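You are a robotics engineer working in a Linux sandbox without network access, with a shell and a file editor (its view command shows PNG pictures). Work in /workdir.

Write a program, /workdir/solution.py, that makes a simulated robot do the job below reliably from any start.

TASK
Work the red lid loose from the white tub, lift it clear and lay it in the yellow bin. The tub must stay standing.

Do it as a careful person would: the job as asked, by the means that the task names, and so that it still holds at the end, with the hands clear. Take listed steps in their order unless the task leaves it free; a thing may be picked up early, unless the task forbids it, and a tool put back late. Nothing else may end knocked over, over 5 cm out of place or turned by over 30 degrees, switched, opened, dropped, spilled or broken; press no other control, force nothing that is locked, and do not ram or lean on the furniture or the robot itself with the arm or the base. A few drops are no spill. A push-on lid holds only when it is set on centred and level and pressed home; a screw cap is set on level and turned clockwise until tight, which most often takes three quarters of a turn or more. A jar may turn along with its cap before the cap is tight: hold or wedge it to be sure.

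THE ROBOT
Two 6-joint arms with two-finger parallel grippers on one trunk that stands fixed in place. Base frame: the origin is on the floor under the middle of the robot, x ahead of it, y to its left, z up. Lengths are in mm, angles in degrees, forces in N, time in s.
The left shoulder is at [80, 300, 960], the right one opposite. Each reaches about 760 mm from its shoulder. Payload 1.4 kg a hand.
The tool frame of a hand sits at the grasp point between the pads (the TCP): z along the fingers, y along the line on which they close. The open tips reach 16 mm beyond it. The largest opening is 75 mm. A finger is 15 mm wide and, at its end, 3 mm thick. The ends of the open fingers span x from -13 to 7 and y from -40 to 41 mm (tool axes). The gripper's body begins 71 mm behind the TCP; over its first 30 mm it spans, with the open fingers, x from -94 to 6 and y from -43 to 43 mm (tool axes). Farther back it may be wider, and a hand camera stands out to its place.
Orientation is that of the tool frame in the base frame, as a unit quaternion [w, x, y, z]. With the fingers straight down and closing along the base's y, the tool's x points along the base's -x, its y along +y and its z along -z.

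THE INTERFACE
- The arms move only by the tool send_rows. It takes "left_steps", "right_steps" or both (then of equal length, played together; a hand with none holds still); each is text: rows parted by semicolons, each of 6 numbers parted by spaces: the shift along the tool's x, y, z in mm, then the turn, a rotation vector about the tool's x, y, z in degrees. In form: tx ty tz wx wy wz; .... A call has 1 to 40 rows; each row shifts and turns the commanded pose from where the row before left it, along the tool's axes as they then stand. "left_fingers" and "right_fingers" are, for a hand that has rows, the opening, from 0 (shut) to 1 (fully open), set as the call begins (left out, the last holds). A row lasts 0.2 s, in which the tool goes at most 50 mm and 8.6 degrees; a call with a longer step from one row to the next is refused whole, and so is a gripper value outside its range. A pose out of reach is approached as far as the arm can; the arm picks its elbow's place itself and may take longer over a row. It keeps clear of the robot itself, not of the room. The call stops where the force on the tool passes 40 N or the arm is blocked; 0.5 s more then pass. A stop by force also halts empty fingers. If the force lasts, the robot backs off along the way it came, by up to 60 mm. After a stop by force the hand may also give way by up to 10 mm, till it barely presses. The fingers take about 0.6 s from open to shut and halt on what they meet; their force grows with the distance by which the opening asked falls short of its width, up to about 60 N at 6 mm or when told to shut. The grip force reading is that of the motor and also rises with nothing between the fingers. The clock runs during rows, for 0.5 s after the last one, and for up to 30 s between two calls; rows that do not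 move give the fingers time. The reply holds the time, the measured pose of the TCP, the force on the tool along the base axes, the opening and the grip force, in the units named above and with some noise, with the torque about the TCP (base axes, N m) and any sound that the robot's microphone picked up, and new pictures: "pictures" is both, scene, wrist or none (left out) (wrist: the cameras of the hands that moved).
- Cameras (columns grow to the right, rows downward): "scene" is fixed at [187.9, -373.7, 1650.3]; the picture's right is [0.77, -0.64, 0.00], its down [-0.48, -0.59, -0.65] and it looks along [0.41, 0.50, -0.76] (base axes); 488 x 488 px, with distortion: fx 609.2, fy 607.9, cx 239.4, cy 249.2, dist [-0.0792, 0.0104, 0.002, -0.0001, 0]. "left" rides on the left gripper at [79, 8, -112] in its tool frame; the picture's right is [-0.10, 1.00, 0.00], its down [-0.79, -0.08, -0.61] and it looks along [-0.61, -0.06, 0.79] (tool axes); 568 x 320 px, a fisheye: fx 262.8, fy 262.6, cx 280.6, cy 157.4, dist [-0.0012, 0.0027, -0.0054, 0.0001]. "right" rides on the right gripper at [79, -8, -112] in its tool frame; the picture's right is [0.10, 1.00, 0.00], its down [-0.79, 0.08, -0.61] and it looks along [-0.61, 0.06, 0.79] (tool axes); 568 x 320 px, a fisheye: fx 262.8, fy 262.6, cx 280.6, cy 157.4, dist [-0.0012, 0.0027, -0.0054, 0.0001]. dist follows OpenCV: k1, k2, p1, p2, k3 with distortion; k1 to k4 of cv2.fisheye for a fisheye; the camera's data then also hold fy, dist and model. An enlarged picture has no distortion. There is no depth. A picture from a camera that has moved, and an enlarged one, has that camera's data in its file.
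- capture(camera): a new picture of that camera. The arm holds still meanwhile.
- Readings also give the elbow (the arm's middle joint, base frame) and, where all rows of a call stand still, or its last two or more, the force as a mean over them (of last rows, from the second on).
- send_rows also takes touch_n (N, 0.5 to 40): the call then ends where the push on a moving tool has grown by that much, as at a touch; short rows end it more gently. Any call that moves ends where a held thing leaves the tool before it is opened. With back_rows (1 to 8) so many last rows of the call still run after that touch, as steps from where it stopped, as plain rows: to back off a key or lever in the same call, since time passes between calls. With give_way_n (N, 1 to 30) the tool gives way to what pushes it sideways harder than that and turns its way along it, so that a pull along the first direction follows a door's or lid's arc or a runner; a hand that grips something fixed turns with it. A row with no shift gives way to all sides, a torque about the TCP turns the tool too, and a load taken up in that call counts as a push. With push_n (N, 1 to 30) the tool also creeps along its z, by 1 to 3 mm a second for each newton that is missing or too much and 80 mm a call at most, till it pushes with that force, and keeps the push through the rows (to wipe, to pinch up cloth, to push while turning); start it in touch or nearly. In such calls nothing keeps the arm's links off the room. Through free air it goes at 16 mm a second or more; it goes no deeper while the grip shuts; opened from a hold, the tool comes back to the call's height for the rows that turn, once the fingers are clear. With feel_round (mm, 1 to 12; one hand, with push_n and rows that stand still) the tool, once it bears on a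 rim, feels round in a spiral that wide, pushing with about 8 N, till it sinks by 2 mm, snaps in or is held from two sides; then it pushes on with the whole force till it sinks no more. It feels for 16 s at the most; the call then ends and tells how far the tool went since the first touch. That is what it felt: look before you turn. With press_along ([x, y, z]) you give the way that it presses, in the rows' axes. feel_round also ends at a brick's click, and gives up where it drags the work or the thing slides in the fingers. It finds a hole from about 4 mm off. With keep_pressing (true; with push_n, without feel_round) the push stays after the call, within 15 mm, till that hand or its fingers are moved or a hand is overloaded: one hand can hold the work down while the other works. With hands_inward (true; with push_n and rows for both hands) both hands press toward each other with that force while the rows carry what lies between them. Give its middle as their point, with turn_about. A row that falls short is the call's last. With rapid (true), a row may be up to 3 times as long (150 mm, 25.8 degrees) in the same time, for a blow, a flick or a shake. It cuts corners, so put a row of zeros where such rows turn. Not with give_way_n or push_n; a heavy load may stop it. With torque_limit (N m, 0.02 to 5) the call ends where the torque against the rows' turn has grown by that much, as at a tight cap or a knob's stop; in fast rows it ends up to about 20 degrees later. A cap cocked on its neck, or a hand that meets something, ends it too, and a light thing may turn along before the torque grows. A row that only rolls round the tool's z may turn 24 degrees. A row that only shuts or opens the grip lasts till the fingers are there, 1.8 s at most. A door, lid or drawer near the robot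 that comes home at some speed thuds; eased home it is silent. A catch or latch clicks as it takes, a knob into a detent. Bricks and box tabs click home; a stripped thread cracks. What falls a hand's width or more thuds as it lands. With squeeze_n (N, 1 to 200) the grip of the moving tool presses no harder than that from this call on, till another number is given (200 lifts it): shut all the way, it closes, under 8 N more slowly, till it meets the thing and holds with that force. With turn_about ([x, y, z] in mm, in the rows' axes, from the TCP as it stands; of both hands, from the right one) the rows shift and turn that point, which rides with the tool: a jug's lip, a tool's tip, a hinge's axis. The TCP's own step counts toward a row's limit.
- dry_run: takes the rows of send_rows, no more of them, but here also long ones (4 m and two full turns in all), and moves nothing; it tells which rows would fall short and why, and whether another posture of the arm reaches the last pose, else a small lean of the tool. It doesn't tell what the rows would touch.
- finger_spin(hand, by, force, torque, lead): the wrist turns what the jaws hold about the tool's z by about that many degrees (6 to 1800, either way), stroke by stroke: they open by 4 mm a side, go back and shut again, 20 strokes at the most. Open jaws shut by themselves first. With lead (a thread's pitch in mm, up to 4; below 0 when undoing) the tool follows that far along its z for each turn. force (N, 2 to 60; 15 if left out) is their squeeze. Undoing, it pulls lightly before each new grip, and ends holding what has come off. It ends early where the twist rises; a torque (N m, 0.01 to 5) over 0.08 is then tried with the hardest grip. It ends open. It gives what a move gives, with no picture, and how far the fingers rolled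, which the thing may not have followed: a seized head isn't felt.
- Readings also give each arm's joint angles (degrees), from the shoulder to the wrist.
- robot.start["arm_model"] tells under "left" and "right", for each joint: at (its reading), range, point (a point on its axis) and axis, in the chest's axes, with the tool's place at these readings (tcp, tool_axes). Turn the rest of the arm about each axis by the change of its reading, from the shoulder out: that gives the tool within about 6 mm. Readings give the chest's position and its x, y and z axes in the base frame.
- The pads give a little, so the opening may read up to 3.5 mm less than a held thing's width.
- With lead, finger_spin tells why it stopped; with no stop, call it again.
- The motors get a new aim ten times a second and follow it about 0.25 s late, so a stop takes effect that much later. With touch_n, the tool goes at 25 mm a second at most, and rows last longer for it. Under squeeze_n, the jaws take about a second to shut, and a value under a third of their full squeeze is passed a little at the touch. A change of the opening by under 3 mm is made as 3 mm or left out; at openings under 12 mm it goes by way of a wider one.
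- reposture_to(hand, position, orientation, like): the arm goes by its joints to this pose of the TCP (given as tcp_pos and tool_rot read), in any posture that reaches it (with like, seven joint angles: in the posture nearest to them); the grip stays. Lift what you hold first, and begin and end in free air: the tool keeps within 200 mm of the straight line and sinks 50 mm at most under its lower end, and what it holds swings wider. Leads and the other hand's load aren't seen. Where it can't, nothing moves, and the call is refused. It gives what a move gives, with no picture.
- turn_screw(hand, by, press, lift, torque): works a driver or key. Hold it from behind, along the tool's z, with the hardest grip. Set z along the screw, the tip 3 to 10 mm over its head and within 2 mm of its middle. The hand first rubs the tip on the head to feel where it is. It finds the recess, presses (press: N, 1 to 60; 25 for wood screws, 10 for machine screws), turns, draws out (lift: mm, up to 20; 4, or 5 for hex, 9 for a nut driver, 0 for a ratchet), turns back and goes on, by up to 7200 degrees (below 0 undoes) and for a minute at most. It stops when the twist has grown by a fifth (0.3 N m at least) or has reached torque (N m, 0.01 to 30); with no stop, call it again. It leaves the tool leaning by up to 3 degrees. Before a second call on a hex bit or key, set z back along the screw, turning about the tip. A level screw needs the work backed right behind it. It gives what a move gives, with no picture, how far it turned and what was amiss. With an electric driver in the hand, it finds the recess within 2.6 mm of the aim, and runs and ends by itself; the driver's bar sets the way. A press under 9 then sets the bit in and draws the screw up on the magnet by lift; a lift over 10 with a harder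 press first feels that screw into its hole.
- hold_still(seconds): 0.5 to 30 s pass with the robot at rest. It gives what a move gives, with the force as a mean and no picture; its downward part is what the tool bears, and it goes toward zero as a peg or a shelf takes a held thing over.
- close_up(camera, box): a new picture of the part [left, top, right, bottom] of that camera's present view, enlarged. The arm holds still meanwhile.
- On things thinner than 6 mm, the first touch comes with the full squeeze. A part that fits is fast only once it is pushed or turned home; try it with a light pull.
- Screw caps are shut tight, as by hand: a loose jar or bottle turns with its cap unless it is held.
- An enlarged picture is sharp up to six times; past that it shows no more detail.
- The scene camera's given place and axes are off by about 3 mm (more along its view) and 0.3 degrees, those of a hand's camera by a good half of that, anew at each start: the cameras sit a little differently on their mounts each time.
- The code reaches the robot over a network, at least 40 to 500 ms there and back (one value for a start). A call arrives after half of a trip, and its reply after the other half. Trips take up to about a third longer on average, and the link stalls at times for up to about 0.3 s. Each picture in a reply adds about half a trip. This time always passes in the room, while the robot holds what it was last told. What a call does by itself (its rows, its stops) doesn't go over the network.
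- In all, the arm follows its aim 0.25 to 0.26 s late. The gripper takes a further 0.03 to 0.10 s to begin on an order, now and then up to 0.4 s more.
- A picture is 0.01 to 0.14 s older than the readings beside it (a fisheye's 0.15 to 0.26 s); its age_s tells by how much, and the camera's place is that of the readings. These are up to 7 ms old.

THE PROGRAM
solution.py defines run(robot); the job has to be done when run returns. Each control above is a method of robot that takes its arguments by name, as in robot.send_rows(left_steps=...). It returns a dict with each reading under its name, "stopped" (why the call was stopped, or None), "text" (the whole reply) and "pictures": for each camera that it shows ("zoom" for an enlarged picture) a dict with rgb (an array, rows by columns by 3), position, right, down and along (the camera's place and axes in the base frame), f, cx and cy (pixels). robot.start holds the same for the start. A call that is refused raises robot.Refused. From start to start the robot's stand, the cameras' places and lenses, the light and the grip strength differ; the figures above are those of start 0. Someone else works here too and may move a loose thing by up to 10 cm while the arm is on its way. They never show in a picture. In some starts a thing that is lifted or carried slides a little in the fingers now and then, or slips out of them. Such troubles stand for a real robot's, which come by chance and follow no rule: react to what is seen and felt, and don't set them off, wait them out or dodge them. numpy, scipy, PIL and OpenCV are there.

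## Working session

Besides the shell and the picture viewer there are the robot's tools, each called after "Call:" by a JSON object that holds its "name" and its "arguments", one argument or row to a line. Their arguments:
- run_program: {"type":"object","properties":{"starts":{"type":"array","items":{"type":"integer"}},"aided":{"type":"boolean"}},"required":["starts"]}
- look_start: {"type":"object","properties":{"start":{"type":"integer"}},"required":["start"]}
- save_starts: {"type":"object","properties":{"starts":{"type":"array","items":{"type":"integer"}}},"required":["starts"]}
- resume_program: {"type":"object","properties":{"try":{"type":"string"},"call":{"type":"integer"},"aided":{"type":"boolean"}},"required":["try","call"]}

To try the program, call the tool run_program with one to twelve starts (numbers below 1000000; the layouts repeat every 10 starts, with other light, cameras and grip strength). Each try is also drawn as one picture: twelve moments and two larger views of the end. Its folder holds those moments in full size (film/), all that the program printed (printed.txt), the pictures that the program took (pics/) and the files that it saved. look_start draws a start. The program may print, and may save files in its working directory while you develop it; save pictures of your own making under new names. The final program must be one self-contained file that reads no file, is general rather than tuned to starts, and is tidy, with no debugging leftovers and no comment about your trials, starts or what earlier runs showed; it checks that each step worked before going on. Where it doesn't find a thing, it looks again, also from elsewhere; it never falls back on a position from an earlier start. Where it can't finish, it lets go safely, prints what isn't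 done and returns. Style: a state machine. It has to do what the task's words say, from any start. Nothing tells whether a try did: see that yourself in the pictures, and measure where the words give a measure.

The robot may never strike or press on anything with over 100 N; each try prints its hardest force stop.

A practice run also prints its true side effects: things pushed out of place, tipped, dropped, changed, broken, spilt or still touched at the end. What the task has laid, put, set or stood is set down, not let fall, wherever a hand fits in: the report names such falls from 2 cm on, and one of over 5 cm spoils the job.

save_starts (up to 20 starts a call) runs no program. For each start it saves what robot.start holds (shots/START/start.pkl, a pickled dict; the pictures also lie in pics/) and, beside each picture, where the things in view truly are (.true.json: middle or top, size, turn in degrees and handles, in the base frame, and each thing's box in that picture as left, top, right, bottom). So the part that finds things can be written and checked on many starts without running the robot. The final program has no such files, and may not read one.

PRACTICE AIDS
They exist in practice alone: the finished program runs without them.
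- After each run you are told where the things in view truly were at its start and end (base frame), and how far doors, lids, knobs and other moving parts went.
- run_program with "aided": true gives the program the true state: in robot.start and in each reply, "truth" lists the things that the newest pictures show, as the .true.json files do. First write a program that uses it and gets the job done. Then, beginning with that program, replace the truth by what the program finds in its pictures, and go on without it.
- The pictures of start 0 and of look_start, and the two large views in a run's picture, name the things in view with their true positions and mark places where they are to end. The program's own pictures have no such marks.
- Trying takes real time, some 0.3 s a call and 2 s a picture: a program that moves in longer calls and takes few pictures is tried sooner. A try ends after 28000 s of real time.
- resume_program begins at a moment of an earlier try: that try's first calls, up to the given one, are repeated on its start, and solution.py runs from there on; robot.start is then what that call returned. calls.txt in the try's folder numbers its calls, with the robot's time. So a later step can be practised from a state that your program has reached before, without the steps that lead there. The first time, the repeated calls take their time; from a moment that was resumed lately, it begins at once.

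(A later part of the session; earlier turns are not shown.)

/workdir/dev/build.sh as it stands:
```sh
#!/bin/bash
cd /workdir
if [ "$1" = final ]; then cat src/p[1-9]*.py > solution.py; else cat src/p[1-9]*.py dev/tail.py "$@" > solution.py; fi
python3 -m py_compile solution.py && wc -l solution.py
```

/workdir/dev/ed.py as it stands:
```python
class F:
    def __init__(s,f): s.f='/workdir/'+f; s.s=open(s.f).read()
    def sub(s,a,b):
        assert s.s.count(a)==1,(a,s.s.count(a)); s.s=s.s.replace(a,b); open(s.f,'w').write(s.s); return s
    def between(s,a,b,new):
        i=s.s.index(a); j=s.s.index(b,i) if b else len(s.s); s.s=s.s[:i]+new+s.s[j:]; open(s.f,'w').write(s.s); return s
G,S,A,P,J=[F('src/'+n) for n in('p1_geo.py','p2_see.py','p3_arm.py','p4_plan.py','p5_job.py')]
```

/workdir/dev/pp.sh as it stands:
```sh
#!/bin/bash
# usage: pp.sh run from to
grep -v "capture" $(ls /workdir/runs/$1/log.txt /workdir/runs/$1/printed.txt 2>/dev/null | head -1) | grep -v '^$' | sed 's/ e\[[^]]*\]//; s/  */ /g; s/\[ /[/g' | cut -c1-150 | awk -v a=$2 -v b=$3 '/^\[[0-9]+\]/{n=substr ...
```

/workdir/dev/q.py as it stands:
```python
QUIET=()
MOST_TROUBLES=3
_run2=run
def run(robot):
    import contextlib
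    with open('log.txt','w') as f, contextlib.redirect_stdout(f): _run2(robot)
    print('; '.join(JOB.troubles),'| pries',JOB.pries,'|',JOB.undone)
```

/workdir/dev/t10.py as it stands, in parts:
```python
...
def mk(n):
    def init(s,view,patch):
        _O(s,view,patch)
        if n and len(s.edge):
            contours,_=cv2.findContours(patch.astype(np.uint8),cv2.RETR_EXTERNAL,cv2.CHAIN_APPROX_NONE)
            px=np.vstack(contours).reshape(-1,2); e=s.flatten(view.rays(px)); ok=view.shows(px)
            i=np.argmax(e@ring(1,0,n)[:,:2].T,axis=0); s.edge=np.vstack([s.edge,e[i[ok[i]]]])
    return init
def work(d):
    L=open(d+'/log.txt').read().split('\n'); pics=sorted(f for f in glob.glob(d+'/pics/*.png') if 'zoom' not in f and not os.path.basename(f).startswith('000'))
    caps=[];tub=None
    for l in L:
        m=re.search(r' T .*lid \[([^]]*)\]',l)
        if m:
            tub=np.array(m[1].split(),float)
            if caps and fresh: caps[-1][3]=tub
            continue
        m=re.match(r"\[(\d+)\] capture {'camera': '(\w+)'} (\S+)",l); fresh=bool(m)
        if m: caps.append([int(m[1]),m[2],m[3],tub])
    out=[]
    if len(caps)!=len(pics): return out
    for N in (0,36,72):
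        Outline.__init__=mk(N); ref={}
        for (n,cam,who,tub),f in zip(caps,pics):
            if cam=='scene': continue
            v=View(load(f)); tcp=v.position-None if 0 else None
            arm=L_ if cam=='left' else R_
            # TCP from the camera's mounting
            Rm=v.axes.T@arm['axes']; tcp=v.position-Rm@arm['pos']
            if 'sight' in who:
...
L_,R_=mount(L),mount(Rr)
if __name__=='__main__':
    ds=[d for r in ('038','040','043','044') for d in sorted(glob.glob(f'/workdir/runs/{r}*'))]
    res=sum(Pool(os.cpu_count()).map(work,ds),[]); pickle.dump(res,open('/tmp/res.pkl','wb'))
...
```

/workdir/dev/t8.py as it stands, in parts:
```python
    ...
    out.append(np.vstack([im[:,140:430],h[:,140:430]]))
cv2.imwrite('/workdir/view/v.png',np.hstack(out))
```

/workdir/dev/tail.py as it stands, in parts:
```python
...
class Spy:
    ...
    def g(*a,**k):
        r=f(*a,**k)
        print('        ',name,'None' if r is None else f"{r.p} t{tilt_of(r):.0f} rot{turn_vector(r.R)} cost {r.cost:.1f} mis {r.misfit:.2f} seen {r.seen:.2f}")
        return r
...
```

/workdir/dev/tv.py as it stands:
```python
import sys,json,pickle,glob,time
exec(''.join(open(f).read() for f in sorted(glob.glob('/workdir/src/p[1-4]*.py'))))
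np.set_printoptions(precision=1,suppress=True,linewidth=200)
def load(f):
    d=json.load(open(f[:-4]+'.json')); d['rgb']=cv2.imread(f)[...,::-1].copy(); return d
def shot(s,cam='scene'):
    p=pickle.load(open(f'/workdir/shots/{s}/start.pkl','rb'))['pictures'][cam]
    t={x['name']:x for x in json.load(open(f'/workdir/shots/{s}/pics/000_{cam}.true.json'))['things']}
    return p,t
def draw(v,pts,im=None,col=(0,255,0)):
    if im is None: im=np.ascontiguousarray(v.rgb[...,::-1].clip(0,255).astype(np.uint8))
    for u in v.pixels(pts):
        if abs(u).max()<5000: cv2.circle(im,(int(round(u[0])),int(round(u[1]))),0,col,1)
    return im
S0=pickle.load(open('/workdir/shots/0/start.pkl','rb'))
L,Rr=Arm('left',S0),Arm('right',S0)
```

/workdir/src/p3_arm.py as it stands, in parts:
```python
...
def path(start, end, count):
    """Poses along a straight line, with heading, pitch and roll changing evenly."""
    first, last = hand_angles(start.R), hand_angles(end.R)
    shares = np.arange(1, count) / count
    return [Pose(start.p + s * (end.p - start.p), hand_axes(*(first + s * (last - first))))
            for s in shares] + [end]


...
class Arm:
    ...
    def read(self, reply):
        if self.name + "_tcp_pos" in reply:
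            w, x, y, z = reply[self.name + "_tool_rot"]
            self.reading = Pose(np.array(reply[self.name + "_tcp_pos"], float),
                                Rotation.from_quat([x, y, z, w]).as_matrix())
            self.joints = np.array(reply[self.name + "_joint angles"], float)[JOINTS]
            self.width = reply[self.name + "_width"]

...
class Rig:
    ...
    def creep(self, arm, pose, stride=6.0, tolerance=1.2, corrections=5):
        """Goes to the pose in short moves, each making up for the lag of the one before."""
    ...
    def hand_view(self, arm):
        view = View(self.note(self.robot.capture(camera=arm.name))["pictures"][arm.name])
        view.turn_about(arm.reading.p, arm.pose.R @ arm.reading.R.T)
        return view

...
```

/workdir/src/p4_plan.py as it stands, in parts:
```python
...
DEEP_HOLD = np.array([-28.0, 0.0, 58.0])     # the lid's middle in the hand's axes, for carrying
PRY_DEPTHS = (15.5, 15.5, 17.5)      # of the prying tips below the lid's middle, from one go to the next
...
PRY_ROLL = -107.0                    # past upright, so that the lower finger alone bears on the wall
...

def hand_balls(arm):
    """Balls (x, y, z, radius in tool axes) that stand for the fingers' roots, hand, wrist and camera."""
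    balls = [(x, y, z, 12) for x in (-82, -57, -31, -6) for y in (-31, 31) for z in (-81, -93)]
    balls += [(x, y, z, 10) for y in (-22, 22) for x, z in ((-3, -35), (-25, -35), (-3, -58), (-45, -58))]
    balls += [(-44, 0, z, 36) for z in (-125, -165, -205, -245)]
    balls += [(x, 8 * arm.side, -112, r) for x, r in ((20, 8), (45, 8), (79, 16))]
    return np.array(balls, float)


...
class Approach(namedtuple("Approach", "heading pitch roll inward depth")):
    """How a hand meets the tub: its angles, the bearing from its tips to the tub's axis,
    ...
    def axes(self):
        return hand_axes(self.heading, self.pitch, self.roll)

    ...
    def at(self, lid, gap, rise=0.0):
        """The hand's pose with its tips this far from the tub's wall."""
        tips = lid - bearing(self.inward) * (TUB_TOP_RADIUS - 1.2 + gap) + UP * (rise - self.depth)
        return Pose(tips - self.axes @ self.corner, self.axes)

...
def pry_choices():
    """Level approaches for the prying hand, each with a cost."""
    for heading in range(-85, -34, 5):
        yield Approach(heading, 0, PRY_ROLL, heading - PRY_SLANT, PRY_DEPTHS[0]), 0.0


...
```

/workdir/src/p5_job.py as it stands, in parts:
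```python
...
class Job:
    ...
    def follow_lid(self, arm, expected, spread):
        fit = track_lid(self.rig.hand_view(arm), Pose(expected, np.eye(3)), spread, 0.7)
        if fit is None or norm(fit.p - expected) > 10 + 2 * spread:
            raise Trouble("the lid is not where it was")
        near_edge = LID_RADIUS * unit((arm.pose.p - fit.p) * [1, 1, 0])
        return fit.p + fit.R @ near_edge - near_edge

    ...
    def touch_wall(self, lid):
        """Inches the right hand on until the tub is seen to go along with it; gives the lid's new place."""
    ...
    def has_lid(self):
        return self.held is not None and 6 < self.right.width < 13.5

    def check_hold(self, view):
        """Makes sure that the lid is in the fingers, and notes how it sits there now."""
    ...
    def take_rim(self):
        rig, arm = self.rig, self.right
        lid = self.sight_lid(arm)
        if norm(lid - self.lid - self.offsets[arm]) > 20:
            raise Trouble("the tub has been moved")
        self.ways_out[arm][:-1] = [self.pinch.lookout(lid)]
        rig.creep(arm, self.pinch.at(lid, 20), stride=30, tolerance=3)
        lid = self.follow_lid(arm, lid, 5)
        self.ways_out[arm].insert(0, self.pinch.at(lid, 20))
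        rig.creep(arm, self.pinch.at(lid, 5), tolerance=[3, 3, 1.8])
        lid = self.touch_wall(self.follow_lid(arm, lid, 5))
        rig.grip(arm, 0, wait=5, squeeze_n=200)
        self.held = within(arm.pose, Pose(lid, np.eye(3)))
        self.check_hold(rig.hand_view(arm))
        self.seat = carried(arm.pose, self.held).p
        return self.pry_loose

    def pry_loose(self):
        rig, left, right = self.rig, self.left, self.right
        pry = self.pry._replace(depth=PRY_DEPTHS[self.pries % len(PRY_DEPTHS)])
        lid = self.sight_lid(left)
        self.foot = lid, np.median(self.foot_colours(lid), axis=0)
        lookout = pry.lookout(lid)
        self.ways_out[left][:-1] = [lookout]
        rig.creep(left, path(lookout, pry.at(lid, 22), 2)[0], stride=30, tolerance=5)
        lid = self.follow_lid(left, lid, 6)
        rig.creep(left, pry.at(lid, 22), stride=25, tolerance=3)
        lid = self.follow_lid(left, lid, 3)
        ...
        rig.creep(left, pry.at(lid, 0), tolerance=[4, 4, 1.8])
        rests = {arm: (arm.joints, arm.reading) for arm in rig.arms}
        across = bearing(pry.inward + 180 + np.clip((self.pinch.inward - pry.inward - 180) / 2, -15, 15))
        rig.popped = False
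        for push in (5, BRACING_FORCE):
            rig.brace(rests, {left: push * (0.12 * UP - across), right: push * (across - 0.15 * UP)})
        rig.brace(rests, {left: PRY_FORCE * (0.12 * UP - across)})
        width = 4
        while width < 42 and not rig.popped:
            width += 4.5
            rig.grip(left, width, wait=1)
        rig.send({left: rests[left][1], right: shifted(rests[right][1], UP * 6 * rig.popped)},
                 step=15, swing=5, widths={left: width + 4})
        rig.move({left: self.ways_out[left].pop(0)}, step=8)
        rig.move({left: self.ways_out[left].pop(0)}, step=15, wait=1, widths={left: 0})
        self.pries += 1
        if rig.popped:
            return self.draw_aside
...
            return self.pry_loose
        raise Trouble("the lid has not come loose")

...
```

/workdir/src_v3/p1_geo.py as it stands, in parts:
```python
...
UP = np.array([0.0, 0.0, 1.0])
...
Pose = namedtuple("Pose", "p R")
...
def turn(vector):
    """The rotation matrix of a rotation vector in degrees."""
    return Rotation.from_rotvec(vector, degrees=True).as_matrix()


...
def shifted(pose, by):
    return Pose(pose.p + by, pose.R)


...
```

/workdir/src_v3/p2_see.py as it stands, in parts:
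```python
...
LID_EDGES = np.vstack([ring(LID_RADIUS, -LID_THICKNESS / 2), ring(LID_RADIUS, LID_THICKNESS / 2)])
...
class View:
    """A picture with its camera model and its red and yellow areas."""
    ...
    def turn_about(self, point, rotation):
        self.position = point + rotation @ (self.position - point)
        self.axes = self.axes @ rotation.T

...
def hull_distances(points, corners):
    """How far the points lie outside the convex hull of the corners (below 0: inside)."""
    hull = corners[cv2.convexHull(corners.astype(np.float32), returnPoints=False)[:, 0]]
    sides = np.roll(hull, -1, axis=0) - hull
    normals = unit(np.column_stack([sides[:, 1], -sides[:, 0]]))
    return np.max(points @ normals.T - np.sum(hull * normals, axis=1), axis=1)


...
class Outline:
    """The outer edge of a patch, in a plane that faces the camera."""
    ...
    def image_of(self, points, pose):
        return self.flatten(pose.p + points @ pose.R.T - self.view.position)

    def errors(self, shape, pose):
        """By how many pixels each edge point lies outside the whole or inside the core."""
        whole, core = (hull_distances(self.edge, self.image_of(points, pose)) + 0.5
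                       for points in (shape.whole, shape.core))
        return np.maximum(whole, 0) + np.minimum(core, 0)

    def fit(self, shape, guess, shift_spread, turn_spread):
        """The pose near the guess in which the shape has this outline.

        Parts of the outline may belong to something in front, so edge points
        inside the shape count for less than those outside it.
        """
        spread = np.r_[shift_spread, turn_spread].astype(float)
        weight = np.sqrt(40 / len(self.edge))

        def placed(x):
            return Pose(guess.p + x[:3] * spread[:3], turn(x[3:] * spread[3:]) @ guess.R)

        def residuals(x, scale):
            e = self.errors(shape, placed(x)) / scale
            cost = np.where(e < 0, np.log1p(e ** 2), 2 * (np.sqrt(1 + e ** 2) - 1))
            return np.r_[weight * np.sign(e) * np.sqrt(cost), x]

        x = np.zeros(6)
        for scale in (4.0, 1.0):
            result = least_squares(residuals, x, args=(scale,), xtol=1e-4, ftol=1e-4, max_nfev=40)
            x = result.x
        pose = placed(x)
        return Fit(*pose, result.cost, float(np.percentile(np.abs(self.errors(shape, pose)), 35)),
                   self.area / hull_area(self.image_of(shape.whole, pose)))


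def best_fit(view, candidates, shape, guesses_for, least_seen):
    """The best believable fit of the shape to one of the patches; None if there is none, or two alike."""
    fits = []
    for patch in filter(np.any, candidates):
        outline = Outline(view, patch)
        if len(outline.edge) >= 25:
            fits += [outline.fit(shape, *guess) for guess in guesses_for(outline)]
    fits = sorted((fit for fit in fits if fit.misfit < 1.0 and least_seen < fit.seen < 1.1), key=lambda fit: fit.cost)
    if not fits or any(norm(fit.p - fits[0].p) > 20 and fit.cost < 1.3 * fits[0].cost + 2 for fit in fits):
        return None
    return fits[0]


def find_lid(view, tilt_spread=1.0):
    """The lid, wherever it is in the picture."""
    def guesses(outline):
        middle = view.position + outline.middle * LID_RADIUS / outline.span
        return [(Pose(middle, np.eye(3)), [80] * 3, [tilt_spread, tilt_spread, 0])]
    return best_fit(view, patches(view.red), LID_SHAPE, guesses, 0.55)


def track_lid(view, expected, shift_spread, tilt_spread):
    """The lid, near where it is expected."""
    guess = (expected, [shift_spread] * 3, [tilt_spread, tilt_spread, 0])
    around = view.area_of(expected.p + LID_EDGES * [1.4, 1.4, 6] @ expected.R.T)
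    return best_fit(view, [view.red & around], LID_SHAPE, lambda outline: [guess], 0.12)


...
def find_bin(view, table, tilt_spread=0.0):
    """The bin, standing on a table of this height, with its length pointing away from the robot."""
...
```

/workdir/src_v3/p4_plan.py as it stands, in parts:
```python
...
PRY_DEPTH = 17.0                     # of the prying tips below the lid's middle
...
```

```bash
cd /workdir; cat > /tmp/t.py <<'EOF'
exec(open('/workdir/dev/t10.py').read().split("if __name__")[0])
import scipy.optimize
def ls(*a,**k):
    r=scipy.optimize.least_squares(*a,**k); print('    ls',r.nfev,r.status,round(r.cost,1),r.x); return r
def pic(d,n):
    caps=[int(m) for m in re.findall(r"\[(\d+)\] capture",open(d+'/log.txt').read())]; pics=sorted(f for f in glob.glob(d+'/pics/*.png') if 'zoom' not in f and not os.path.basename(f).startswith('000'))
    return pics[caps.index(n)]
ims=[]
for d,n0,n in(('044_start16',59,66),('040_start14',102,106),('044_start16',107,117)):
    d='/workdir/runs/'+d
    caps=re.findall(r"\[(\d+)\] capture {'camera': 'right'} sight",open(d+'/log.txt').read()); n0=max(int(c) for c in caps if int(c)<n)
    v=View(load(pic(d,n0))); tcp=v.position-v.axes.T@R_['axes']@R_['pos']; f=find_lid(v,4); ex=tcp+f.R.T@(f.p-tcp)
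    v=View(load(pic(d,n))); tcp=v.position-v.axes.T@R_['axes']@R_['pos']; v.turn_about(tcp,f.R.T)
    least_squares=ls
    for N in (0,72):
        Outline.__init__=mk(N); g=track_lid(v,Pose(ex,np.eye(3)),5,.7); print(d[-11:],n,N,g.p-ex,g.cost)
    least_squares=scipy.optimize.least_squares
    im=np.ascontiguousarray(v.rgb[...,::-1].clip(0,255).astype(np.uint8)); im=draw(v,g.p+LID_EDGES@g.R.T,im,(255,255,0))
    big=cv2.resize(im[20:240,215:315],None,fx=3,fy=3,interpolation=cv2.INTER_NEAREST); m=cv2.resize(v.red[20:240,215:315].astype(np.uint8),None,fx=3,fy=3,interpolation=cv2.INTER_NEAREST)
    cs,_=cv2.findContours(m,cv2.RETR_LIST,cv2.CHAIN_APPROX_NONE); cv2.drawContours(big,cs,-1,(0,255,0),1); ims.append(big)
cv2.imwrite('/workdir/view/v.png',np.hstack(ims))
EOF
python3 /tmp/t.py
```

```text
Traceback (most recent call last):
  File "/tmp/t.py", line 11, in <module>
    caps=re.findall(r"\[(\d+)\] capture {'camera': 'right'} sight",open(d+'/log.txt').read()); n0=max(int(c) for c in caps if int(c)<n)
                                                                                                  ~~~^^^^^^^^^^^^^^^^^^^^^^^^^^^^^^^^^^
ValueError: max() iterable argument is empty
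```

View /workdir/view/v.png

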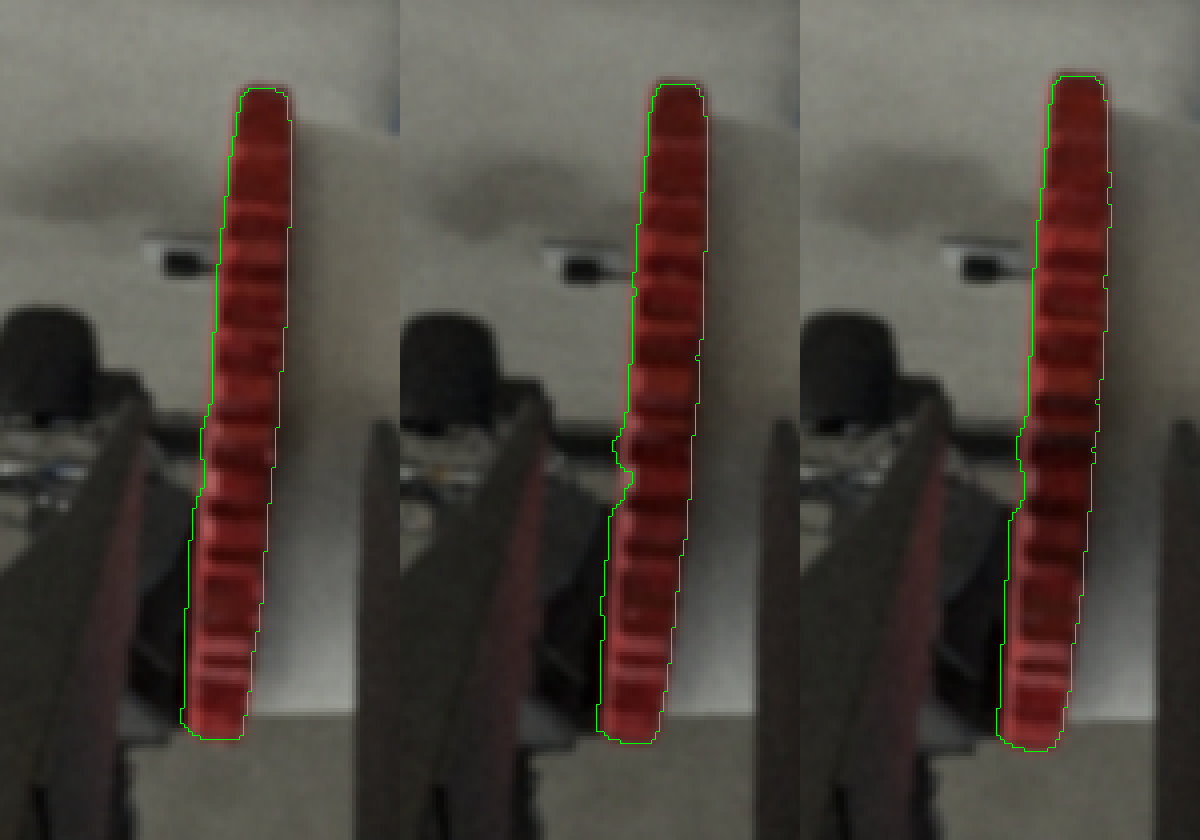

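```bash
cd /workdir; sed -i "s/'right'} sight/'right'} hand_view<sight/" /tmp/t.py; python3 /tmp/t.py
```

```text
    ls 4 2 1.3 [-0.3 -0.4 -0.1 -0.  -0.2  0. ]
    ls 9 2 10.2 [-1.4 -2.1  0.   0.  -0.2  0. ]
044_start16 66 0 [ -6.8 -10.3   0.1] 10.227817518965729
    ls 4 2 1.2 [-0.3 -0.2 -0.1 -0.1 -0.2  0. ]
    ls 18 2 10.9 [-1.1 -1.5 -0.  -0.2 -0.3  0. ]
044_start16 66 72 [-5.4 -7.7 -0.2] 10.875978634765229
    ls 4 2 1.3 [-0.4 -0.4  0.1 -0.  -0.   0. ]
    ls 10 2 11.5 [-1.2 -1.9  0.2  0.2  0.   0. ]
040_start14 106 0 [-5.9 -9.5  0.9] 11.535908845472063
    ls 4 2 1.3 [-0.4 -0.3  0.1 -0.1 -0.1  0. ]
    ls 5 2 13.3 [-0.5 -0.6  0.1 -0.1 -0.2  0. ]
040_start14 106 72 [-2.4 -2.9  0.4] 13.34679894240319
    ls 4 2 1.0 [-0.4 -0.2 -0.1 -0.1 -0.3  0. ]
    ls 8 2 8.2 [-1.2 -1.4 -0.  -0.2 -0.4  0. ]
044_start16 117 0 [-6.1 -7.  -0.2] 8.248655397543507
    ls 5 2 1.0 [-0.4 -0.  -0.1 -0.2 -0.3  0. ]
    ls 4 2 9.8 [-0.4 -0.1 -0.1 -0.5 -0.5  0. ]
044_start16 117 72 [-1.9 -0.3 -0.7] 9.780659477746902
```

```bash
cd /workdir; cat > /tmp/e.py <<'EOF'
exec(open('/workdir/dev/ed.py').read())
S.sub('''    def errors(self, shape, pose):
        """By how many pixels each edge point lies outside the whole or inside the core."""
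        whole, core = (hull_distances(self.edge, self.image_of(points, pose)) + 0.5
''','''    def errors(self, shape, pose, blur):
        """By how many pixels each edge point lies outside the whole or inside the core."""
        whole, core = (hull_distances(self.edge, self.image_of(points, pose)) + 0.5 - 0.3 * blur
''')
S.sub("turn(x[3:] * spread[3:])","turn(x[3:6] * spread[3:])")
S.sub("self.errors(shape, placed(x)) / scale","self.errors(shape, placed(x), x[6]) / scale")
S.sub("x = np.zeros(6)","x = np.zeros(7)")
S.sub("self.errors(shape, pose)), 35)","self.errors(shape, pose, x[6])), 35)")
EOF
python3 /tmp/e.py; python3 dev/t10.py; python3 /tmp/t.py | grep -v "  ls"
```

```text
right 0 209 bad 3 mean [-0.3  2.4  0.1] sd [1.3 1.3 1.1] within [1.  1.  0.9] max [3.3 3.1 7.8]
right 36 209 bad 5 mean [-0.1  2.4 -0. ] sd [1.4 1.3 1. ] within [1.  1.  0.8] max [4.2 3.2 7.1]
right 72 209 bad 5 mean [ 0.   2.5 -0.1] sd [1.5 1.3 1. ] within [1.  1.  0.8] max [4.4 3.2 7. ]
left 0 51 bad 0 mean [ 0.5 -0.3  0.2] sd [3.5 3.2 1.2] within [0.6 0.9 0.4] max [1.4 2.5 1.2]
left 36 51 bad 0 mean [ 0.7 -0.2 -0.1] sd [3.3 3.1 1.1] within [0.7 0.8 0.4] max [1.4 2.5 1.2]
left 72 51 bad 0 mean [ 0.8 -0.2 -0.2] sd [3.3 3.1 1.1] within [0.7 0.8 0.4] max [1.6 2.4 1.2]Traceback (most recent call last):
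  File "/tmp/t.py", line 16, in <module>
    Outline.__init__=mk(N); g=track_lid(v,Pose(ex,np.eye(3)),5,.7); print(d[-11:],n,N,g.p-ex,g.cost)
                                                                                      ^^^
AttributeError: 'NoneType' object has no attribute 'p'
```

```bash
cd /workdir; sed -i 's/least_seen < fit.seen < 1.1)/least_seen < fit.seen < 1.3)/' src/p2_see.py; sed -i 's/for N in (0,36,72)/for N in (0,)/' dev/t10.py; python3 dev/t10.py
cat > dev/t11.py <<'EOF'
exec(open('/workdir/dev/tv.py').read())
from multiprocessing import Pool
def w(s):
    p,t=shot(s); v=View(p); l=find_lid(v); b=find_bin(v,800)
    return (l.p-t['stock tub lid']['centre'] if l else [np.nan]*3),(b.p+[0,0,40]-t['dispatch bin']['centre'] if b else [np.nan]*3)
R=np.array(Pool(2).map(w,range(40)),float)
for k in(0,1): print('missing',np.where(np.isnan(R[:,k,0]))[0],'mean',np.nanmean(R[:,k],0),'sd',np.nanstd(R[:,k],0),'max',np.nanmax(abs(R[:,k]),0))
EOF
python3 dev/t11.py; cp src/p2_see.py /tmp/new.py; cp src_v3/p2_see.py src/p2_see.py; python3 dev/t11.py; cp /tmp/new.py src/p2_see.py
```

```text
right 0 209 bad 0 mean [-0.3  2.4  0.1] sd [1.3 1.4 1.2] within [1. 1. 1.] max [3.3 3.1 6.6]
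left 0 51 bad 0 mean [ 0.5 -0.3  0.2] sd [3.5 3.2 1.2] within [0.6 0.9 0.4] max [1.4 2.5 1.2]
missing [] mean [-1.3 -0.7  1.8] sd [4.3 4.2 5.3] max [10.9  9.5 10.1]
missing [39] mean [-0.  -0.7 -0.1] sd [4.5 4.6 0.7] max [ 7.8 10.9  3. ]
missing [] mean [-1.  -0.2  1.2] sd [4.3 4.1 5.4] max [10.7  9.   9.5]
missing [39] mean [-0.1 -0.8 -0.1] sd [4.5 4.6 1. ] max [ 8.  11.1  3.5]
```

```bash
cd /workdir; cat > /tmp/e.py <<'EOF'
exec(open('/workdir/dev/ed.py').read())
P.between("PRY_DEPTHS = ","\n\ndef hand_balls",'''PRY_DEPTH = 15.5                     # of the prying tips below the lid's middle
PRY_SLANT = 38.0                     # between the prying fingers and the wall's normal
PRY_ROLLS = (-102.0, -100.5, -104.0)         # just past upright, so that the lower finger alone bears on the wall
BRACING_FORCE, PRY_FORCE = 11.0, 14.0        # friction in the bracing arm takes up the difference
''')
P.sub("Approach(heading, 0, PRY_ROLL, heading - PRY_SLANT, PRY_DEPTHS[0])","Approach(heading, 0, PRY_ROLLS[0], heading - PRY_SLANT, PRY_DEPTH)")
J.sub("self.pry._replace(depth=PRY_DEPTHS[self.pries % len(PRY_DEPTHS)])","self.pry._replace(roll=PRY_ROLLS[self.pries % len(PRY_ROLLS)])")
J.sub("while width < 42 and","while width < 30 and")
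J.sub('''        if rig.popped:
            return self.draw_aside
        if self.pries % len(PRY_DEPTHS) and self.has_lid():
            return self.pry_loose
''','''        if rig.popped:
            return self.draw_aside
''')
J.sub('''        lid = self.touch_wall(self.follow_lid(arm, lid, 5))
''','''        home = self.follow_lid(arm, lid, 5)
        lid = self.touch_wall(home)
''')
J.sub('''        self.check_hold(rig.hand_view(arm))
        self.seat = ''','''        self.check_hold(rig.hand_view(arm))
        rig.creep(arm, shifted(arm.pose, (home - lid) * [1, 1, 0] - UP), tolerance=[4, 4, 1.5], corrections=2)
        self.ways_out[arm][0] = self.pinch.at(home, 20)
        self.seat = ''')
EOF
python3 /tmp/e.py; sed -i 's/MOST_TROUBLES=3/MOST_TROUBLES=4/' dev/q.py; dev/build.sh dev/q.py; dev/pp.sh 038_start14 34 52 | cut -c1-130
```

```text
1039 solution.py
[34] 41s grip<pry_loose l p[611. 176.6 880.5] a[-71.2 -0.2 -110. ] F[4.6 15.1 -1.6] w8.0 g0
 T tub [601 105 850] t0 y91 lid [601 105 898] t0 y91
[35] 42s grip<pry_loose l p[611.3 176.7 881.8] a[-71.2 -0.3 -109.7] F[2.7 15.2 -1.4] w12.8 g0
 T tub [601 104 850] t0 y91 lid [601 104 898] t0 y91
[36] 44s grip<pry_loose l p[611.1 176. 881.1] a[-71.4 0. -109.6] F[7.7 14.3 -3.3] w17.0 g0
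 T tub [601 103 850] t0 y91 lid [601 103 898] t0 y91
[37] 45s grip<pry_loose l p[595.8 166.2 882.3] a[-76.3 -0.3 -109. ] F[3.3 14.1 -1. ] w22.3 g1
 | heard: pop
 T tub [596 94 850] t0 y103 lid [597 94 901] t2 y102
[38] 47s pry_loose l p[610. 182.6 879.9] a[-70.8 -0. -110.1] F[-2.9 -0.8 1. ] w26.2 g0
[38] 47s pry_loose r p[572.4 27.1 919.3] a[48.4 -0.2 -90. ] F[1.1 -1. -2.4] w9.9 g60
 T tub [595 101 850] t0 y100 lid [591 100 900] t2 y103
[39] 48s move<pry_loose l p[617.7 204.7 883.2] a[-70. 0. -109.9] F[-10.8 -1.7 5.4] w26.2 g0
 T tub [594 101 850] t0 y100 lid [591 101 900] t2 y103
[40] 50s move<pry_loose l p[546.5 207.7 934.6] a[-70. 4.3 -90.8] F[1. -1.6 -2. ] w0.0 g43
 T tub [593 102 850] t0 y100 lid [590 102 900] t2 y103
 find_held_lid [578.8 109.3 921.1] t2 rot[1.8 -0.2 -41.3] cost 13.6 mis 0.26 seen 0.98
[42] 52s creep<draw_aside r p[571.8 29. 922.5] a[49.9 0.6 -89.9] F[2.2 1.2 -3.3] w9.9 g60
 T tub [589 106 850] t0 y102 lid [586 105 903] t2 y104
[43] 54s creep<draw_aside r p[572.2 27.9 935.4] a[49.9 0.3 -90. ] F[0.1 1.5 0.4] w9.9 g60
 T lid [586 105 917] t2 y104
 find_held_lid [577.4 109.2 937.2] t1 rot[1.4 0.4 -40.1] cost 7.7 mis 0.31 seen 1.00
[46] 56s creep<draw_aside r p[562.8 16.6 932.3] a[49.8 0.6 -89.8] F[4.2 2.9 -3.6] w9.9 g60
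 T lid [577 94 913] t2 y104
[47] 57s creep<draw_aside r p[553.4 5.5 938.4] a[50.2 -0.5 -90. ] F[4.2 3.6 -6.1] w9.9 g60
 T lid [567 82 920] t2 y105
[48] 58s creep<draw_aside r p[552.6 5.9 933.7] a[50.1 0.3 -89.6] F[1.3 0.1 0.6] w9.9 g60
 T lid [567 81 916] t2 y104
[49] 60s creep<draw_aside r p[553.7 3.8 926.3] a[49.9 0.3 -90.1] F[-4.9 -2.1 4.2] w9.9 g60
 T lid [568 81 909] t2 y104
[50] 61s grip<draw_aside r p[554.3 4.6 926.7] a[50. -0.2 -90.4] F[-3.2 -0.8 2. ] w19.9 g0
 T lid [569 82 905] t2 y104
[51] 62s grip<draw_aside r p[554.6 4.6 926.8] a[49.9 -0.3 -90.4] F[-2.5 -0.4 3.4] w31.9 g0
 T lid [568 81 903] t6 y105
[52] 64s grip<draw_aside r p[554.5 4.3 927.6] a[49.9 -0.5 -90.4] F[-2.2 -1.4 2.3] w50.0 g0
 T lid [568 81 902] t8 y105
 track_lid [559.2 86.3 922.2] t8 rot[6.1 -5.3 0. ] cost 8.4 mis 0.37 seen 0.99
```

Call:
{"name": "run_program", "arguments": {
  "starts": [16,22,26,27,28,29,30,31,32,33,34,35],
  "aided": true
}}

```text
start 16: the program ran to its end; ended at 144 s after 106 calls; force stops 0; side effects: none; picture: runs/045_start16/film.png
truly, at the start (base frame, mm): stock tub middle [650.0, 50.0, 850.0], turned 90.0 degrees; dispatch bin middle [690.0, -220.0, 840.0], turned 90.0 degrees; cut lining piece middle [709.0, 361.0, 800.0], its own corners [[855.0, 214.0, 800.0], [836.0, 514.0, 800.0], [573.0, 504.0, 800.0], [591.0, 204.0, 800.0]], 100% lying open; stock tub lid middle [650.0, 50.0, 898.0], turned 90.0 degrees; top thread cupboard drawer middle [671.0, 300.0, 630.0], slid to 0.0 (shut 0.0, open 308.0)
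truly, at the end (base frame, mm): stock tub middle [649.0, 47.0, 850.0], turned 91.0 degrees; dispatch bin middle [687.0, -220.0, 840.0], turned 90.0 degrees; stock tub lid middle [711.0, -219.0, 809.0], turned 47.0 degrees; cut lining piece middle [709.0, 361.0, 800.0], its own corners [[855.0, 214.0, 800.0], [836.0, 514.0, 800.0], [573.0, 504.0, 800.0], [591.0, 204.0, 800.0]], 100% lying open; impulse sealer cord middle [748.0, -602.0, 895.0]; top thread cupboard drawer middle [671.0, 300.0, 630.0], slid to 0.0 (shut 0.0, open 308.0); impulse sealer plug middle [938.0, -570.0, 1020.0], turned -90.0 degrees
truly, parts that move: top thread cupboard drawer slides from 0 (shut) to 308 (open) mm: 0 at the start, 0 to 0 on the way, 0 at the end; right thread cupboard door turns from 0 (shut) to 108 (open) degrees: 0 at the start, 0 to 0 on the way, 0 at the end
 | pries 1 | None

start 22: the program ran to its end; ended at 102 s after 98 calls; force stops 0; side effects: none; picture: runs/045_start22/film.png
truly, at the start (base frame, mm): stock tub middle [650.0, 50.0, 850.0], turned 90.0 degrees; dispatch bin middle [690.0, -220.0, 840.0], turned 90.0 degrees; cut lining piece middle [709.0, 361.0, 800.0], its own corners [[855.0, 214.0, 800.0], [836.0, 514.0, 800.0], [573.0, 504.0, 800.0], [591.0, 204.0, 800.0]], 100% lying open; stock tub lid middle [650.0, 50.0, 898.0], turned 90.0 degrees; top thread cupboard drawer middle [671.0, 300.0, 630.0], slid to 0.0 (shut 0.0, open 308.0)
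truly, at the end (base frame, mm): stock tub middle [648.0, 49.0, 850.0], turned 92.0 degrees; dispatch bin middle [685.0, -220.0, 840.0], turned 90.0 degrees; stock tub lid middle [706.0, -222.0, 809.0], turned 41.0 degrees; cut lining piece middle [709.0, 361.0, 800.0], its own corners [[855.0, 214.0, 800.0], [836.0, 514.0, 800.0], [573.0, 504.0, 800.0], [591.0, 204.0, 800.0]], 100% lying open; impulse sealer cord middle [748.0, -602.0, 895.0]; top thread cupboard drawer middle [671.0, 300.0, 630.0], slid to 0.0 (shut 0.0, open 308.0); impulse sealer plug middle [938.0, -570.0, 1020.0], turned -90.0 degrees
truly, parts that move: top thread cupboard drawer slides from 0 (shut) to 308 (open) mm: 0 at the start, 0 to 0 on the way, 0 at the end; right thread cupboard door turns from 0 (shut) to 108 (open) degrees: 0 at the start, 0 to 0 on the way, 0 at the end
 | pries 1 | None

start 26: the program ran to its end; ended at 180 s after 156 calls; force stops 0; side effects: none; picture: runs/045_start26/film.png
truly, at the start (base frame, mm): stock tub middle [650.0, 50.0, 850.0], turned 90.0 degrees; dispatch bin middle [690.0, -220.0, 840.0], turned 90.0 degrees; cut lining piece middle [709.0, 361.0, 800.0], its own corners [[855.0, 214.0, 800.0], [836.0, 514.0, 800.0], [573.0, 504.0, 800.0], [591.0, 204.0, 800.0]], 100% lying open; stock tub lid middle [650.0, 50.0, 898.0], turned 90.0 degrees; top thread cupboard drawer middle [671.0, 300.0, 630.0], slid to 0.0 (shut 0.0, open 308.0)
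truly, at the end (base frame, mm): stock tub middle [641.0, 58.0, 850.0], turned 94.0 degrees; dispatch bin middle [690.0, -220.0, 840.0], turned 90.0 degrees; stock tub lid middle [713.0, -220.0, 809.0], turned 43.0 degrees; cut lining piece middle [709.0, 361.0, 800.0], its own corners [[855.0, 214.0, 800.0], [836.0, 514.0, 800.0], [573.0, 504.0, 800.0], [591.0, 204.0, 800.0]], 100% lying open; impulse sealer cord middle [748.0, -602.0, 895.0]; top thread cupboard drawer middle [671.0, 300.0, 630.0], slid to 0.0 (shut 0.0, open 308.0); impulse sealer plug middle [938.0, -570.0, 1020.0], turned -90.0 degrees
truly, parts that move: top thread cupboard drawer slides from 0 (shut) to 308 (open) mm: 0 at the start, 0 to 0 on the way, 0 at the end; right thread cupboard door turns from 0 (shut) to 108 (open) degrees: 0 at the start, 0 to 0 on the way, 0 at the end
the lid has not come loose | pries 2 | None

start 27: the program ran to its end; ended at 306 s after 218 calls; force stops 0; side effects: none; picture: runs/045_start27/film.png
truly, at the start (base frame, mm): stock tub middle [650.0, 100.0, 850.0], turned 90.0 degrees; stock tub lid middle [650.0, 100.0, 898.0], turned 90.0 degrees; dispatch bin middle [690.0, -170.0, 840.0], turned 90.0 degrees; cut lining piece middle [709.0, 411.0, 800.0], its own corners [[855.0, 264.0, 800.0], [836.0, 564.0, 800.0], [573.0, 554.0, 800.0], [591.0, 254.0, 800.0]], 100% lying open; top thread cupboard drawer middle [671.0, 350.0, 630.0], slid to 0.0 (shut 0.0, open 308.0); impulse sealer cord middle [748.0, -552.0, 895.0]
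truly, at the end (base frame, mm): stock tub middle [651.0, 108.0, 850.0], turned 90.0 degrees; dispatch bin middle [686.0, -170.0, 840.0], turned 91.0 degrees; stock tub lid middle [710.0, -169.0, 809.0], turned 41.0 degrees; cut lining piece middle [709.0, 411.0, 800.0], its own corners [[855.0, 264.0, 800.0], [836.0, 564.0, 800.0], [573.0, 554.0, 800.0], [591.0, 254.0, 800.0]], 100% lying open; impulse sealer cord middle [748.0, -552.0, 895.0]; top thread cupboard drawer middle [671.0, 350.0, 630.0], slid to 0.0 (shut 0.0, open 308.0); impulse sealer plug middle [938.0, -520.0, 1020.0], turned -90.0 degrees
truly, parts that move: top thread cupboard drawer slides from 0 (shut) to 308 (open) mm: 0 at the start, 0 to 0 on the way, 0 at the end; right thread cupboard door turns from 0 (shut) to 108 (open) degrees: 0 at the start, 0 to 0 on the way, 0 at the end
the lid has not come loose; the lid has not come loose | pries 3 | None

start 28: the program ran to its end; ended at 133 s after 98 calls; force stops 0; side effects: none; picture: runs/045_start28/film.png
truly, at the start (base frame, mm): stock tub middle [600.0, 100.0, 850.0], turned 90.0 degrees; dispatch bin middle [640.0, -170.0, 840.0], turned 90.0 degrees; stock tub lid middle [600.0, 100.0, 898.0], turned 90.0 degrees; cut lining piece middle [659.0, 411.0, 800.0], its own corners [[805.0, 264.0, 800.0], [786.0, 564.0, 800.0], [523.0, 554.0, 800.0], [541.0, 254.0, 800.0]], 100% lying open; top thread cupboard drawer middle [621.0, 350.0, 630.0], slid to 0.0 (shut 0.0, open 308.0); impulse sealer cord middle [698.0, -552.0, 895.0]
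truly, at the end (base frame, mm): stock tub middle [601.0, 102.0, 850.0], turned 90.0 degrees; dispatch bin middle [640.0, -170.0, 840.0], turned 90.0 degrees; stock tub lid middle [663.0, -174.0, 809.0], turned 40.0 degrees; cut lining piece middle [659.0, 411.0, 800.0], its own corners [[805.0, 264.0, 800.0], [786.0, 564.0, 800.0], [523.0, 554.0, 800.0], [541.0, 254.0, 800.0]], 100% lying open; impulse sealer cord middle [698.0, -552.0, 895.0]; top thread cupboard drawer middle [621.0, 350.0, 630.0], slid to 0.0 (shut 0.0, open 308.0); impulse sealer plug middle [888.0, -520.0, 1020.0], turned -90.0 degrees
truly, parts that move: top thread cupboard drawer slides from 0 (shut) to 308 (open) mm: 0 at the start, 0 to 0 on the way, 0 at the end; right thread cupboard door turns from 0 (shut) to 108 (open) degrees: 0 at the start, 0 to 0 on the way, 0 at the end
 | pries 1 | None

start 29: the program ran to its end; ended at 107 s after 99 calls; force stops 0; side effects: none; picture: runs/045_start29/film.png
truly, at the start (base frame, mm): stock tub middle [650.0, 150.0, 850.0], turned 90.0 degrees; stock tub lid middle [650.0, 150.0, 898.0], turned 90.0 degrees; dispatch bin middle [690.0, -120.0, 840.0], turned 90.0 degrees; cut lining piece middle [709.0, 461.0, 800.0], its own corners [[855.0, 314.0, 800.0], [836.0, 614.0, 800.0], [573.0, 604.0, 800.0], [591.0, 304.0, 800.0]], 100% lying open; top thread cupboard drawer middle [671.0, 400.0, 630.0], slid to 0.0 (shut 0.0, open 308.0); impulse sealer cord middle [748.0, -502.0, 895.0]; impulse sealer middle [480.0, -730.0, 925.0], turned 90.0 degrees
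truly, at the end (base frame, mm): stock tub middle [645.0, 150.0, 850.0], turned 89.0 degrees; dispatch bin middle [688.0, -120.0, 840.0], turned 90.0 degrees; stock tub lid middle [712.0, -122.0, 809.0], turned 45.0 degrees; cut lining piece middle [709.0, 461.0, 800.0], its own corners [[855.0, 314.0, 800.0], [836.0, 614.0, 800.0], [573.0, 604.0, 800.0], [591.0, 304.0, 800.0]], 100% lying open; impulse sealer cord middle [748.0, -502.0, 895.0]; top thread cupboard drawer middle [671.0, 400.0, 630.0], slid to 0.0 (shut 0.0, open 308.0); impulse sealer plug middle [938.0, -470.0, 1020.0], turned -90.0 degrees
truly, parts that move: top thread cupboard drawer slides from 0 (shut) to 308 (open) mm: 0 at the start, 0 to 0 on the way, 0 at the end; right thread cupboard door turns from 0 (shut) to 108 (open) degrees: 0 at the start, 0 to 0 on the way, 0 at the end
 | pries 1 | None

start 30: the program ran to its end; ended at 98 s after 95 calls; force stops 0; side effects: none; picture: runs/045_start30/film.png
truly, at the start (base frame, mm): stock tub middle [600.0, 100.0, 850.0], turned 90.0 degrees; dispatch bin middle [640.0, -170.0, 840.0], turned 90.0 degrees; stock tub lid middle [600.0, 100.0, 898.0], turned 90.0 degrees; cut lining piece middle [659.0, 411.0, 800.0], its own corners [[805.0, 264.0, 800.0], [786.0, 564.0, 800.0], [523.0, 554.0, 800.0], [541.0, 254.0, 800.0]], 100% lying open; top thread cupboard drawer middle [621.0, 350.0, 630.0], slid to 0.0 (shut 0.0, open 308.0); impulse sealer cord middle [698.0, -552.0, 895.0]
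truly, at the end (base frame, mm): stock tub middle [601.0, 102.0, 850.0], turned 92.0 degrees; dispatch bin middle [640.0, -170.0, 840.0], turned 90.0 degrees; stock tub lid middle [663.0, -173.0, 809.0], turned 42.0 degrees; cut lining piece middle [659.0, 411.0, 800.0], its own corners [[805.0, 264.0, 800.0], [786.0, 564.0, 800.0], [523.0, 554.0, 800.0], [541.0, 254.0, 800.0]], 100% lying open; impulse sealer cord middle [698.0, -552.0, 895.0]; top thread cupboard drawer middle [621.0, 350.0, 630.0], slid to 0.0 (shut 0.0, open 308.0); impulse sealer plug middle [888.0, -520.0, 1020.0], turned -90.0 degrees
truly, parts that move: top thread cupboard drawer slides from 0 (shut) to 308 (open) mm: 0 at the start, 0 to 0 on the way, 0 at the end; right thread cupboard door turns from 0 (shut) to 108 (open) degrees: 0 at the start, 0 to 0 on the way, 0 at the end
 | pries 1 | None

start 31: the program ran to its end; ended at 111 s after 101 calls; force stops 0; side effects: none; picture: runs/045_start31/film.png
truly, at the start (base frame, mm): stock tub middle [650.0, 150.0, 850.0], turned 90.0 degrees; stock tub lid middle [650.0, 150.0, 898.0], turned 90.0 degrees; dispatch bin middle [690.0, -120.0, 840.0], turned 90.0 degrees; cut lining piece middle [709.0, 461.0, 800.0], its own corners [[855.0, 314.0, 800.0], [836.0, 614.0, 800.0], [573.0, 604.0, 800.0], [591.0, 304.0, 800.0]], 100% lying open; top thread cupboard drawer middle [671.0, 400.0, 630.0], slid to 0.0 (shut 0.0, open 308.0); impulse sealer cord middle [748.0, -502.0, 895.0]; impulse sealer middle [480.0, -730.0, 925.0], turned 90.0 degrees
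truly, at the end (base frame, mm): stock tub middle [651.0, 151.0, 850.0], turned 92.0 degrees; dispatch bin middle [688.0, -120.0, 840.0], turned 90.0 degrees; stock tub lid middle [711.0, -124.0, 809.0], turned 40.0 degrees; cut lining piece middle [709.0, 461.0, 800.0], its own corners [[855.0, 314.0, 800.0], [836.0, 614.0, 800.0], [573.0, 604.0, 800.0], [591.0, 304.0, 800.0]], 100% lying open; impulse sealer cord middle [748.0, -502.0, 895.0]; top thread cupboard drawer middle [671.0, 400.0, 630.0], slid to 0.0 (shut 0.0, open 308.0); impulse sealer plug middle [938.0, -470.0, 1020.0], turned -90.0 degrees
truly, parts that move: top thread cupboard drawer slides from 0 (shut) to 308 (open) mm: 0 at the start, 0 to 0 on the way, 0 at the end; right thread cupboard door turns from 0 (shut) to 108 (open) degrees: 0 at the start, 0 to 0 on the way, 0 at the end
 | pries 1 | None

start 32: the program ran to its end; ended at 116 s after 98 calls; force stops 0; side effects: none; picture: runs/045_start32/film.png
truly, at the start (base frame, mm): stock tub middle [650.0, 50.0, 850.0], turned 90.0 degrees; dispatch bin middle [690.0, -220.0, 840.0], turned 90.0 degrees; cut lining piece middle [709.0, 361.0, 800.0], its own corners [[855.0, 214.0, 800.0], [836.0, 514.0, 800.0], [573.0, 504.0, 800.0], [591.0, 204.0, 800.0]], 100% lying open; stock tub lid middle [650.0, 50.0, 898.0], turned 90.0 degrees; top thread cupboard drawer middle [671.0, 300.0, 630.0], slid to 0.0 (shut 0.0, open 308.0)
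truly, at the end (base frame, mm): stock tub middle [649.0, 52.0, 850.0], turned 91.0 degrees; dispatch bin middle [689.0, -220.0, 840.0], turned 90.0 degrees; stock tub lid middle [714.0, -221.0, 809.0], turned 46.0 degrees; cut lining piece middle [709.0, 361.0, 800.0], its own corners [[855.0, 214.0, 800.0], [836.0, 514.0, 800.0], [573.0, 504.0, 800.0], [591.0, 204.0, 800.0]], 100% lying open; impulse sealer cord middle [748.0, -602.0, 895.0]; top thread cupboard drawer middle [671.0, 300.0, 630.0], slid to 0.0 (shut 0.0, open 308.0); impulse sealer plug middle [938.0, -570.0, 1020.0], turned -90.0 degrees
truly, parts that move: top thread cupboard drawer slides from 0 (shut) to 308 (open) mm: 0 at the start, 0 to 0 on the way, 0 at the end; right thread cupboard door turns from 0 (shut) to 108 (open) degrees: 0 at the start, 0 to 0 on the way, 0 at the end
 | pries 1 | None

start 33: the program ran to its end; ended at 123 s after 100 calls; force stops 0; side effects: none; picture: runs/045_start33/film.png
truly, at the start (base frame, mm): stock tub middle [650.0, 100.0, 850.0], turned 90.0 degrees; stock tub lid middle [650.0, 100.0, 898.0], turned 90.0 degrees; dispatch bin middle [690.0, -170.0, 840.0], turned 90.0 degrees; cut lining piece middle [709.0, 411.0, 800.0], its own corners [[855.0, 264.0, 800.0], [836.0, 564.0, 800.0], [573.0, 554.0, 800.0], [591.0, 254.0, 800.0]], 100% lying open; top thread cupboard drawer middle [671.0, 350.0, 630.0], slid to 0.0 (shut 0.0, open 308.0); impulse sealer cord middle [748.0, -552.0, 895.0]
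truly, at the end (base frame, mm): stock tub middle [648.0, 102.0, 850.0], turned 91.0 degrees; dispatch bin middle [689.0, -170.0, 840.0], turned 90.0 degrees; stock tub lid middle [714.0, -174.0, 809.0], turned 40.0 degrees; cut lining piece middle [709.0, 411.0, 800.0], its own corners [[855.0, 264.0, 800.0], [836.0, 564.0, 800.0], [573.0, 554.0, 800.0], [591.0, 254.0, 800.0]], 100% lying open; impulse sealer cord middle [748.0, -552.0, 895.0]; top thread cupboard drawer middle [671.0, 350.0, 630.0], slid to 0.0 (shut 0.0, open 308.0); impulse sealer plug middle [938.0, -520.0, 1020.0], turned -90.0 degrees
truly, parts that move: top thread cupboard drawer slides from 0 (shut) to 308 (open) mm: 0 at the start, 0 to 0 on the way, 0 at the end; right thread cupboard door turns from 0 (shut) to 108 (open) degrees: 0 at the start, 0 to 0 on the way, 0 at the end
 | pries 1 | None

start 34: the program ran to its end; ended at 116 s after 99 calls; force stops 0; side effects: none; picture: runs/045_start34/film.png
truly, at the start (base frame, mm): stock tub middle [600.0, 100.0, 850.0], turned 90.0 degrees; dispatch bin middle [640.0, -170.0, 840.0], turned 90.0 degrees; stock tub lid middle [600.0, 100.0, 898.0], turned 90.0 degrees; cut lining piece middle [659.0, 411.0, 800.0], its own corners [[805.0, 264.0, 800.0], [786.0, 564.0, 800.0], [523.0, 554.0, 800.0], [541.0, 254.0, 800.0]], 100% lying open; top thread cupboard drawer middle [621.0, 350.0, 630.0], slid to 0.0 (shut 0.0, open 308.0); impulse sealer cord middle [698.0, -552.0, 895.0]
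truly, at the end (base frame, mm): stock tub middle [600.0, 99.0, 850.0], turned 91.0 degrees; dispatch bin middle [640.0, -170.0, 840.0], turned 90.0 degrees; stock tub lid middle [660.0, -172.0, 809.0], turned 45.0 degrees; cut lining piece middle [659.0, 411.0, 800.0], its own corners [[805.0, 264.0, 800.0], [786.0, 564.0, 800.0], [523.0, 554.0, 800.0], [541.0, 254.0, 800.0]], 100% lying open; impulse sealer cord middle [698.0, -552.0, 895.0]; top thread cupboard drawer middle [621.0, 350.0, 630.0], slid to 0.0 (shut 0.0, open 308.0); impulse sealer plug middle [888.0, -520.0, 1020.0], turned -90.0 degrees
truly, parts that move: top thread cupboard drawer slides from 0 (shut) to 308 (open) mm: 0 at the start, 0 to 0 on the way, 0 at the end; right thread cupboard door turns from 0 (shut) to 108 (open) degrees: 0 at the start, 0 to 0 on the way, 0 at the end
 | pries 1 | None

start 35: the program ran to its end; ended at 105 s after 97 calls; force stops 0; side effects: none; picture: runs/045_start35/film.png
truly, at the start (base frame, mm): stock tub middle [650.0, 150.0, 850.0], turned 90.0 degrees; stock tub lid middle [650.0, 150.0, 898.0], turned 90.0 degrees; dispatch bin middle [690.0, -120.0, 840.0], turned 90.0 degrees; cut lining piece middle [709.0, 461.0, 800.0], its own corners [[855.0, 314.0, 800.0], [836.0, 614.0, 800.0], [573.0, 604.0, 800.0], [591.0, 304.0, 800.0]], 100% lying open; top thread cupboard drawer middle [671.0, 400.0, 630.0], slid to 0.0 (shut 0.0, open 308.0); impulse sealer cord middle [748.0, -502.0, 895.0]; impulse sealer middle [480.0, -730.0, 925.0], turned 90.0 degrees
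truly, at the end (base frame, mm): stock tub middle [650.0, 153.0, 850.0], turned 89.0 degrees; dispatch bin middle [688.0, -120.0, 840.0], turned 90.0 degrees; stock tub lid middle [714.0, -121.0, 809.0], turned 43.0 degrees; cut lining piece middle [709.0, 461.0, 800.0], its own corners [[855.0, 314.0, 800.0], [836.0, 614.0, 800.0], [573.0, 604.0, 800.0], [591.0, 304.0, 800.0]], 100% lying open; impulse sealer cord middle [748.0, -502.0, 895.0]; top thread cupboard drawer middle [671.0, 400.0, 630.0], slid to 0.0 (shut 0.0, open 308.0); impulse sealer plug middle [938.0, -470.0, 1020.0], turned -90.0 degrees
truly, parts that move: top thread cupboard drawer slides from 0 (shut) to 308 (open) mm: 0 at the start, 0 to 0 on the way, 0 at the end; right thread cupboard door turns from 0 (shut) to 108 (open) degrees: 0 at the start, 0 to 0 on the way, 0 at the end
 | pries 1 | None
```

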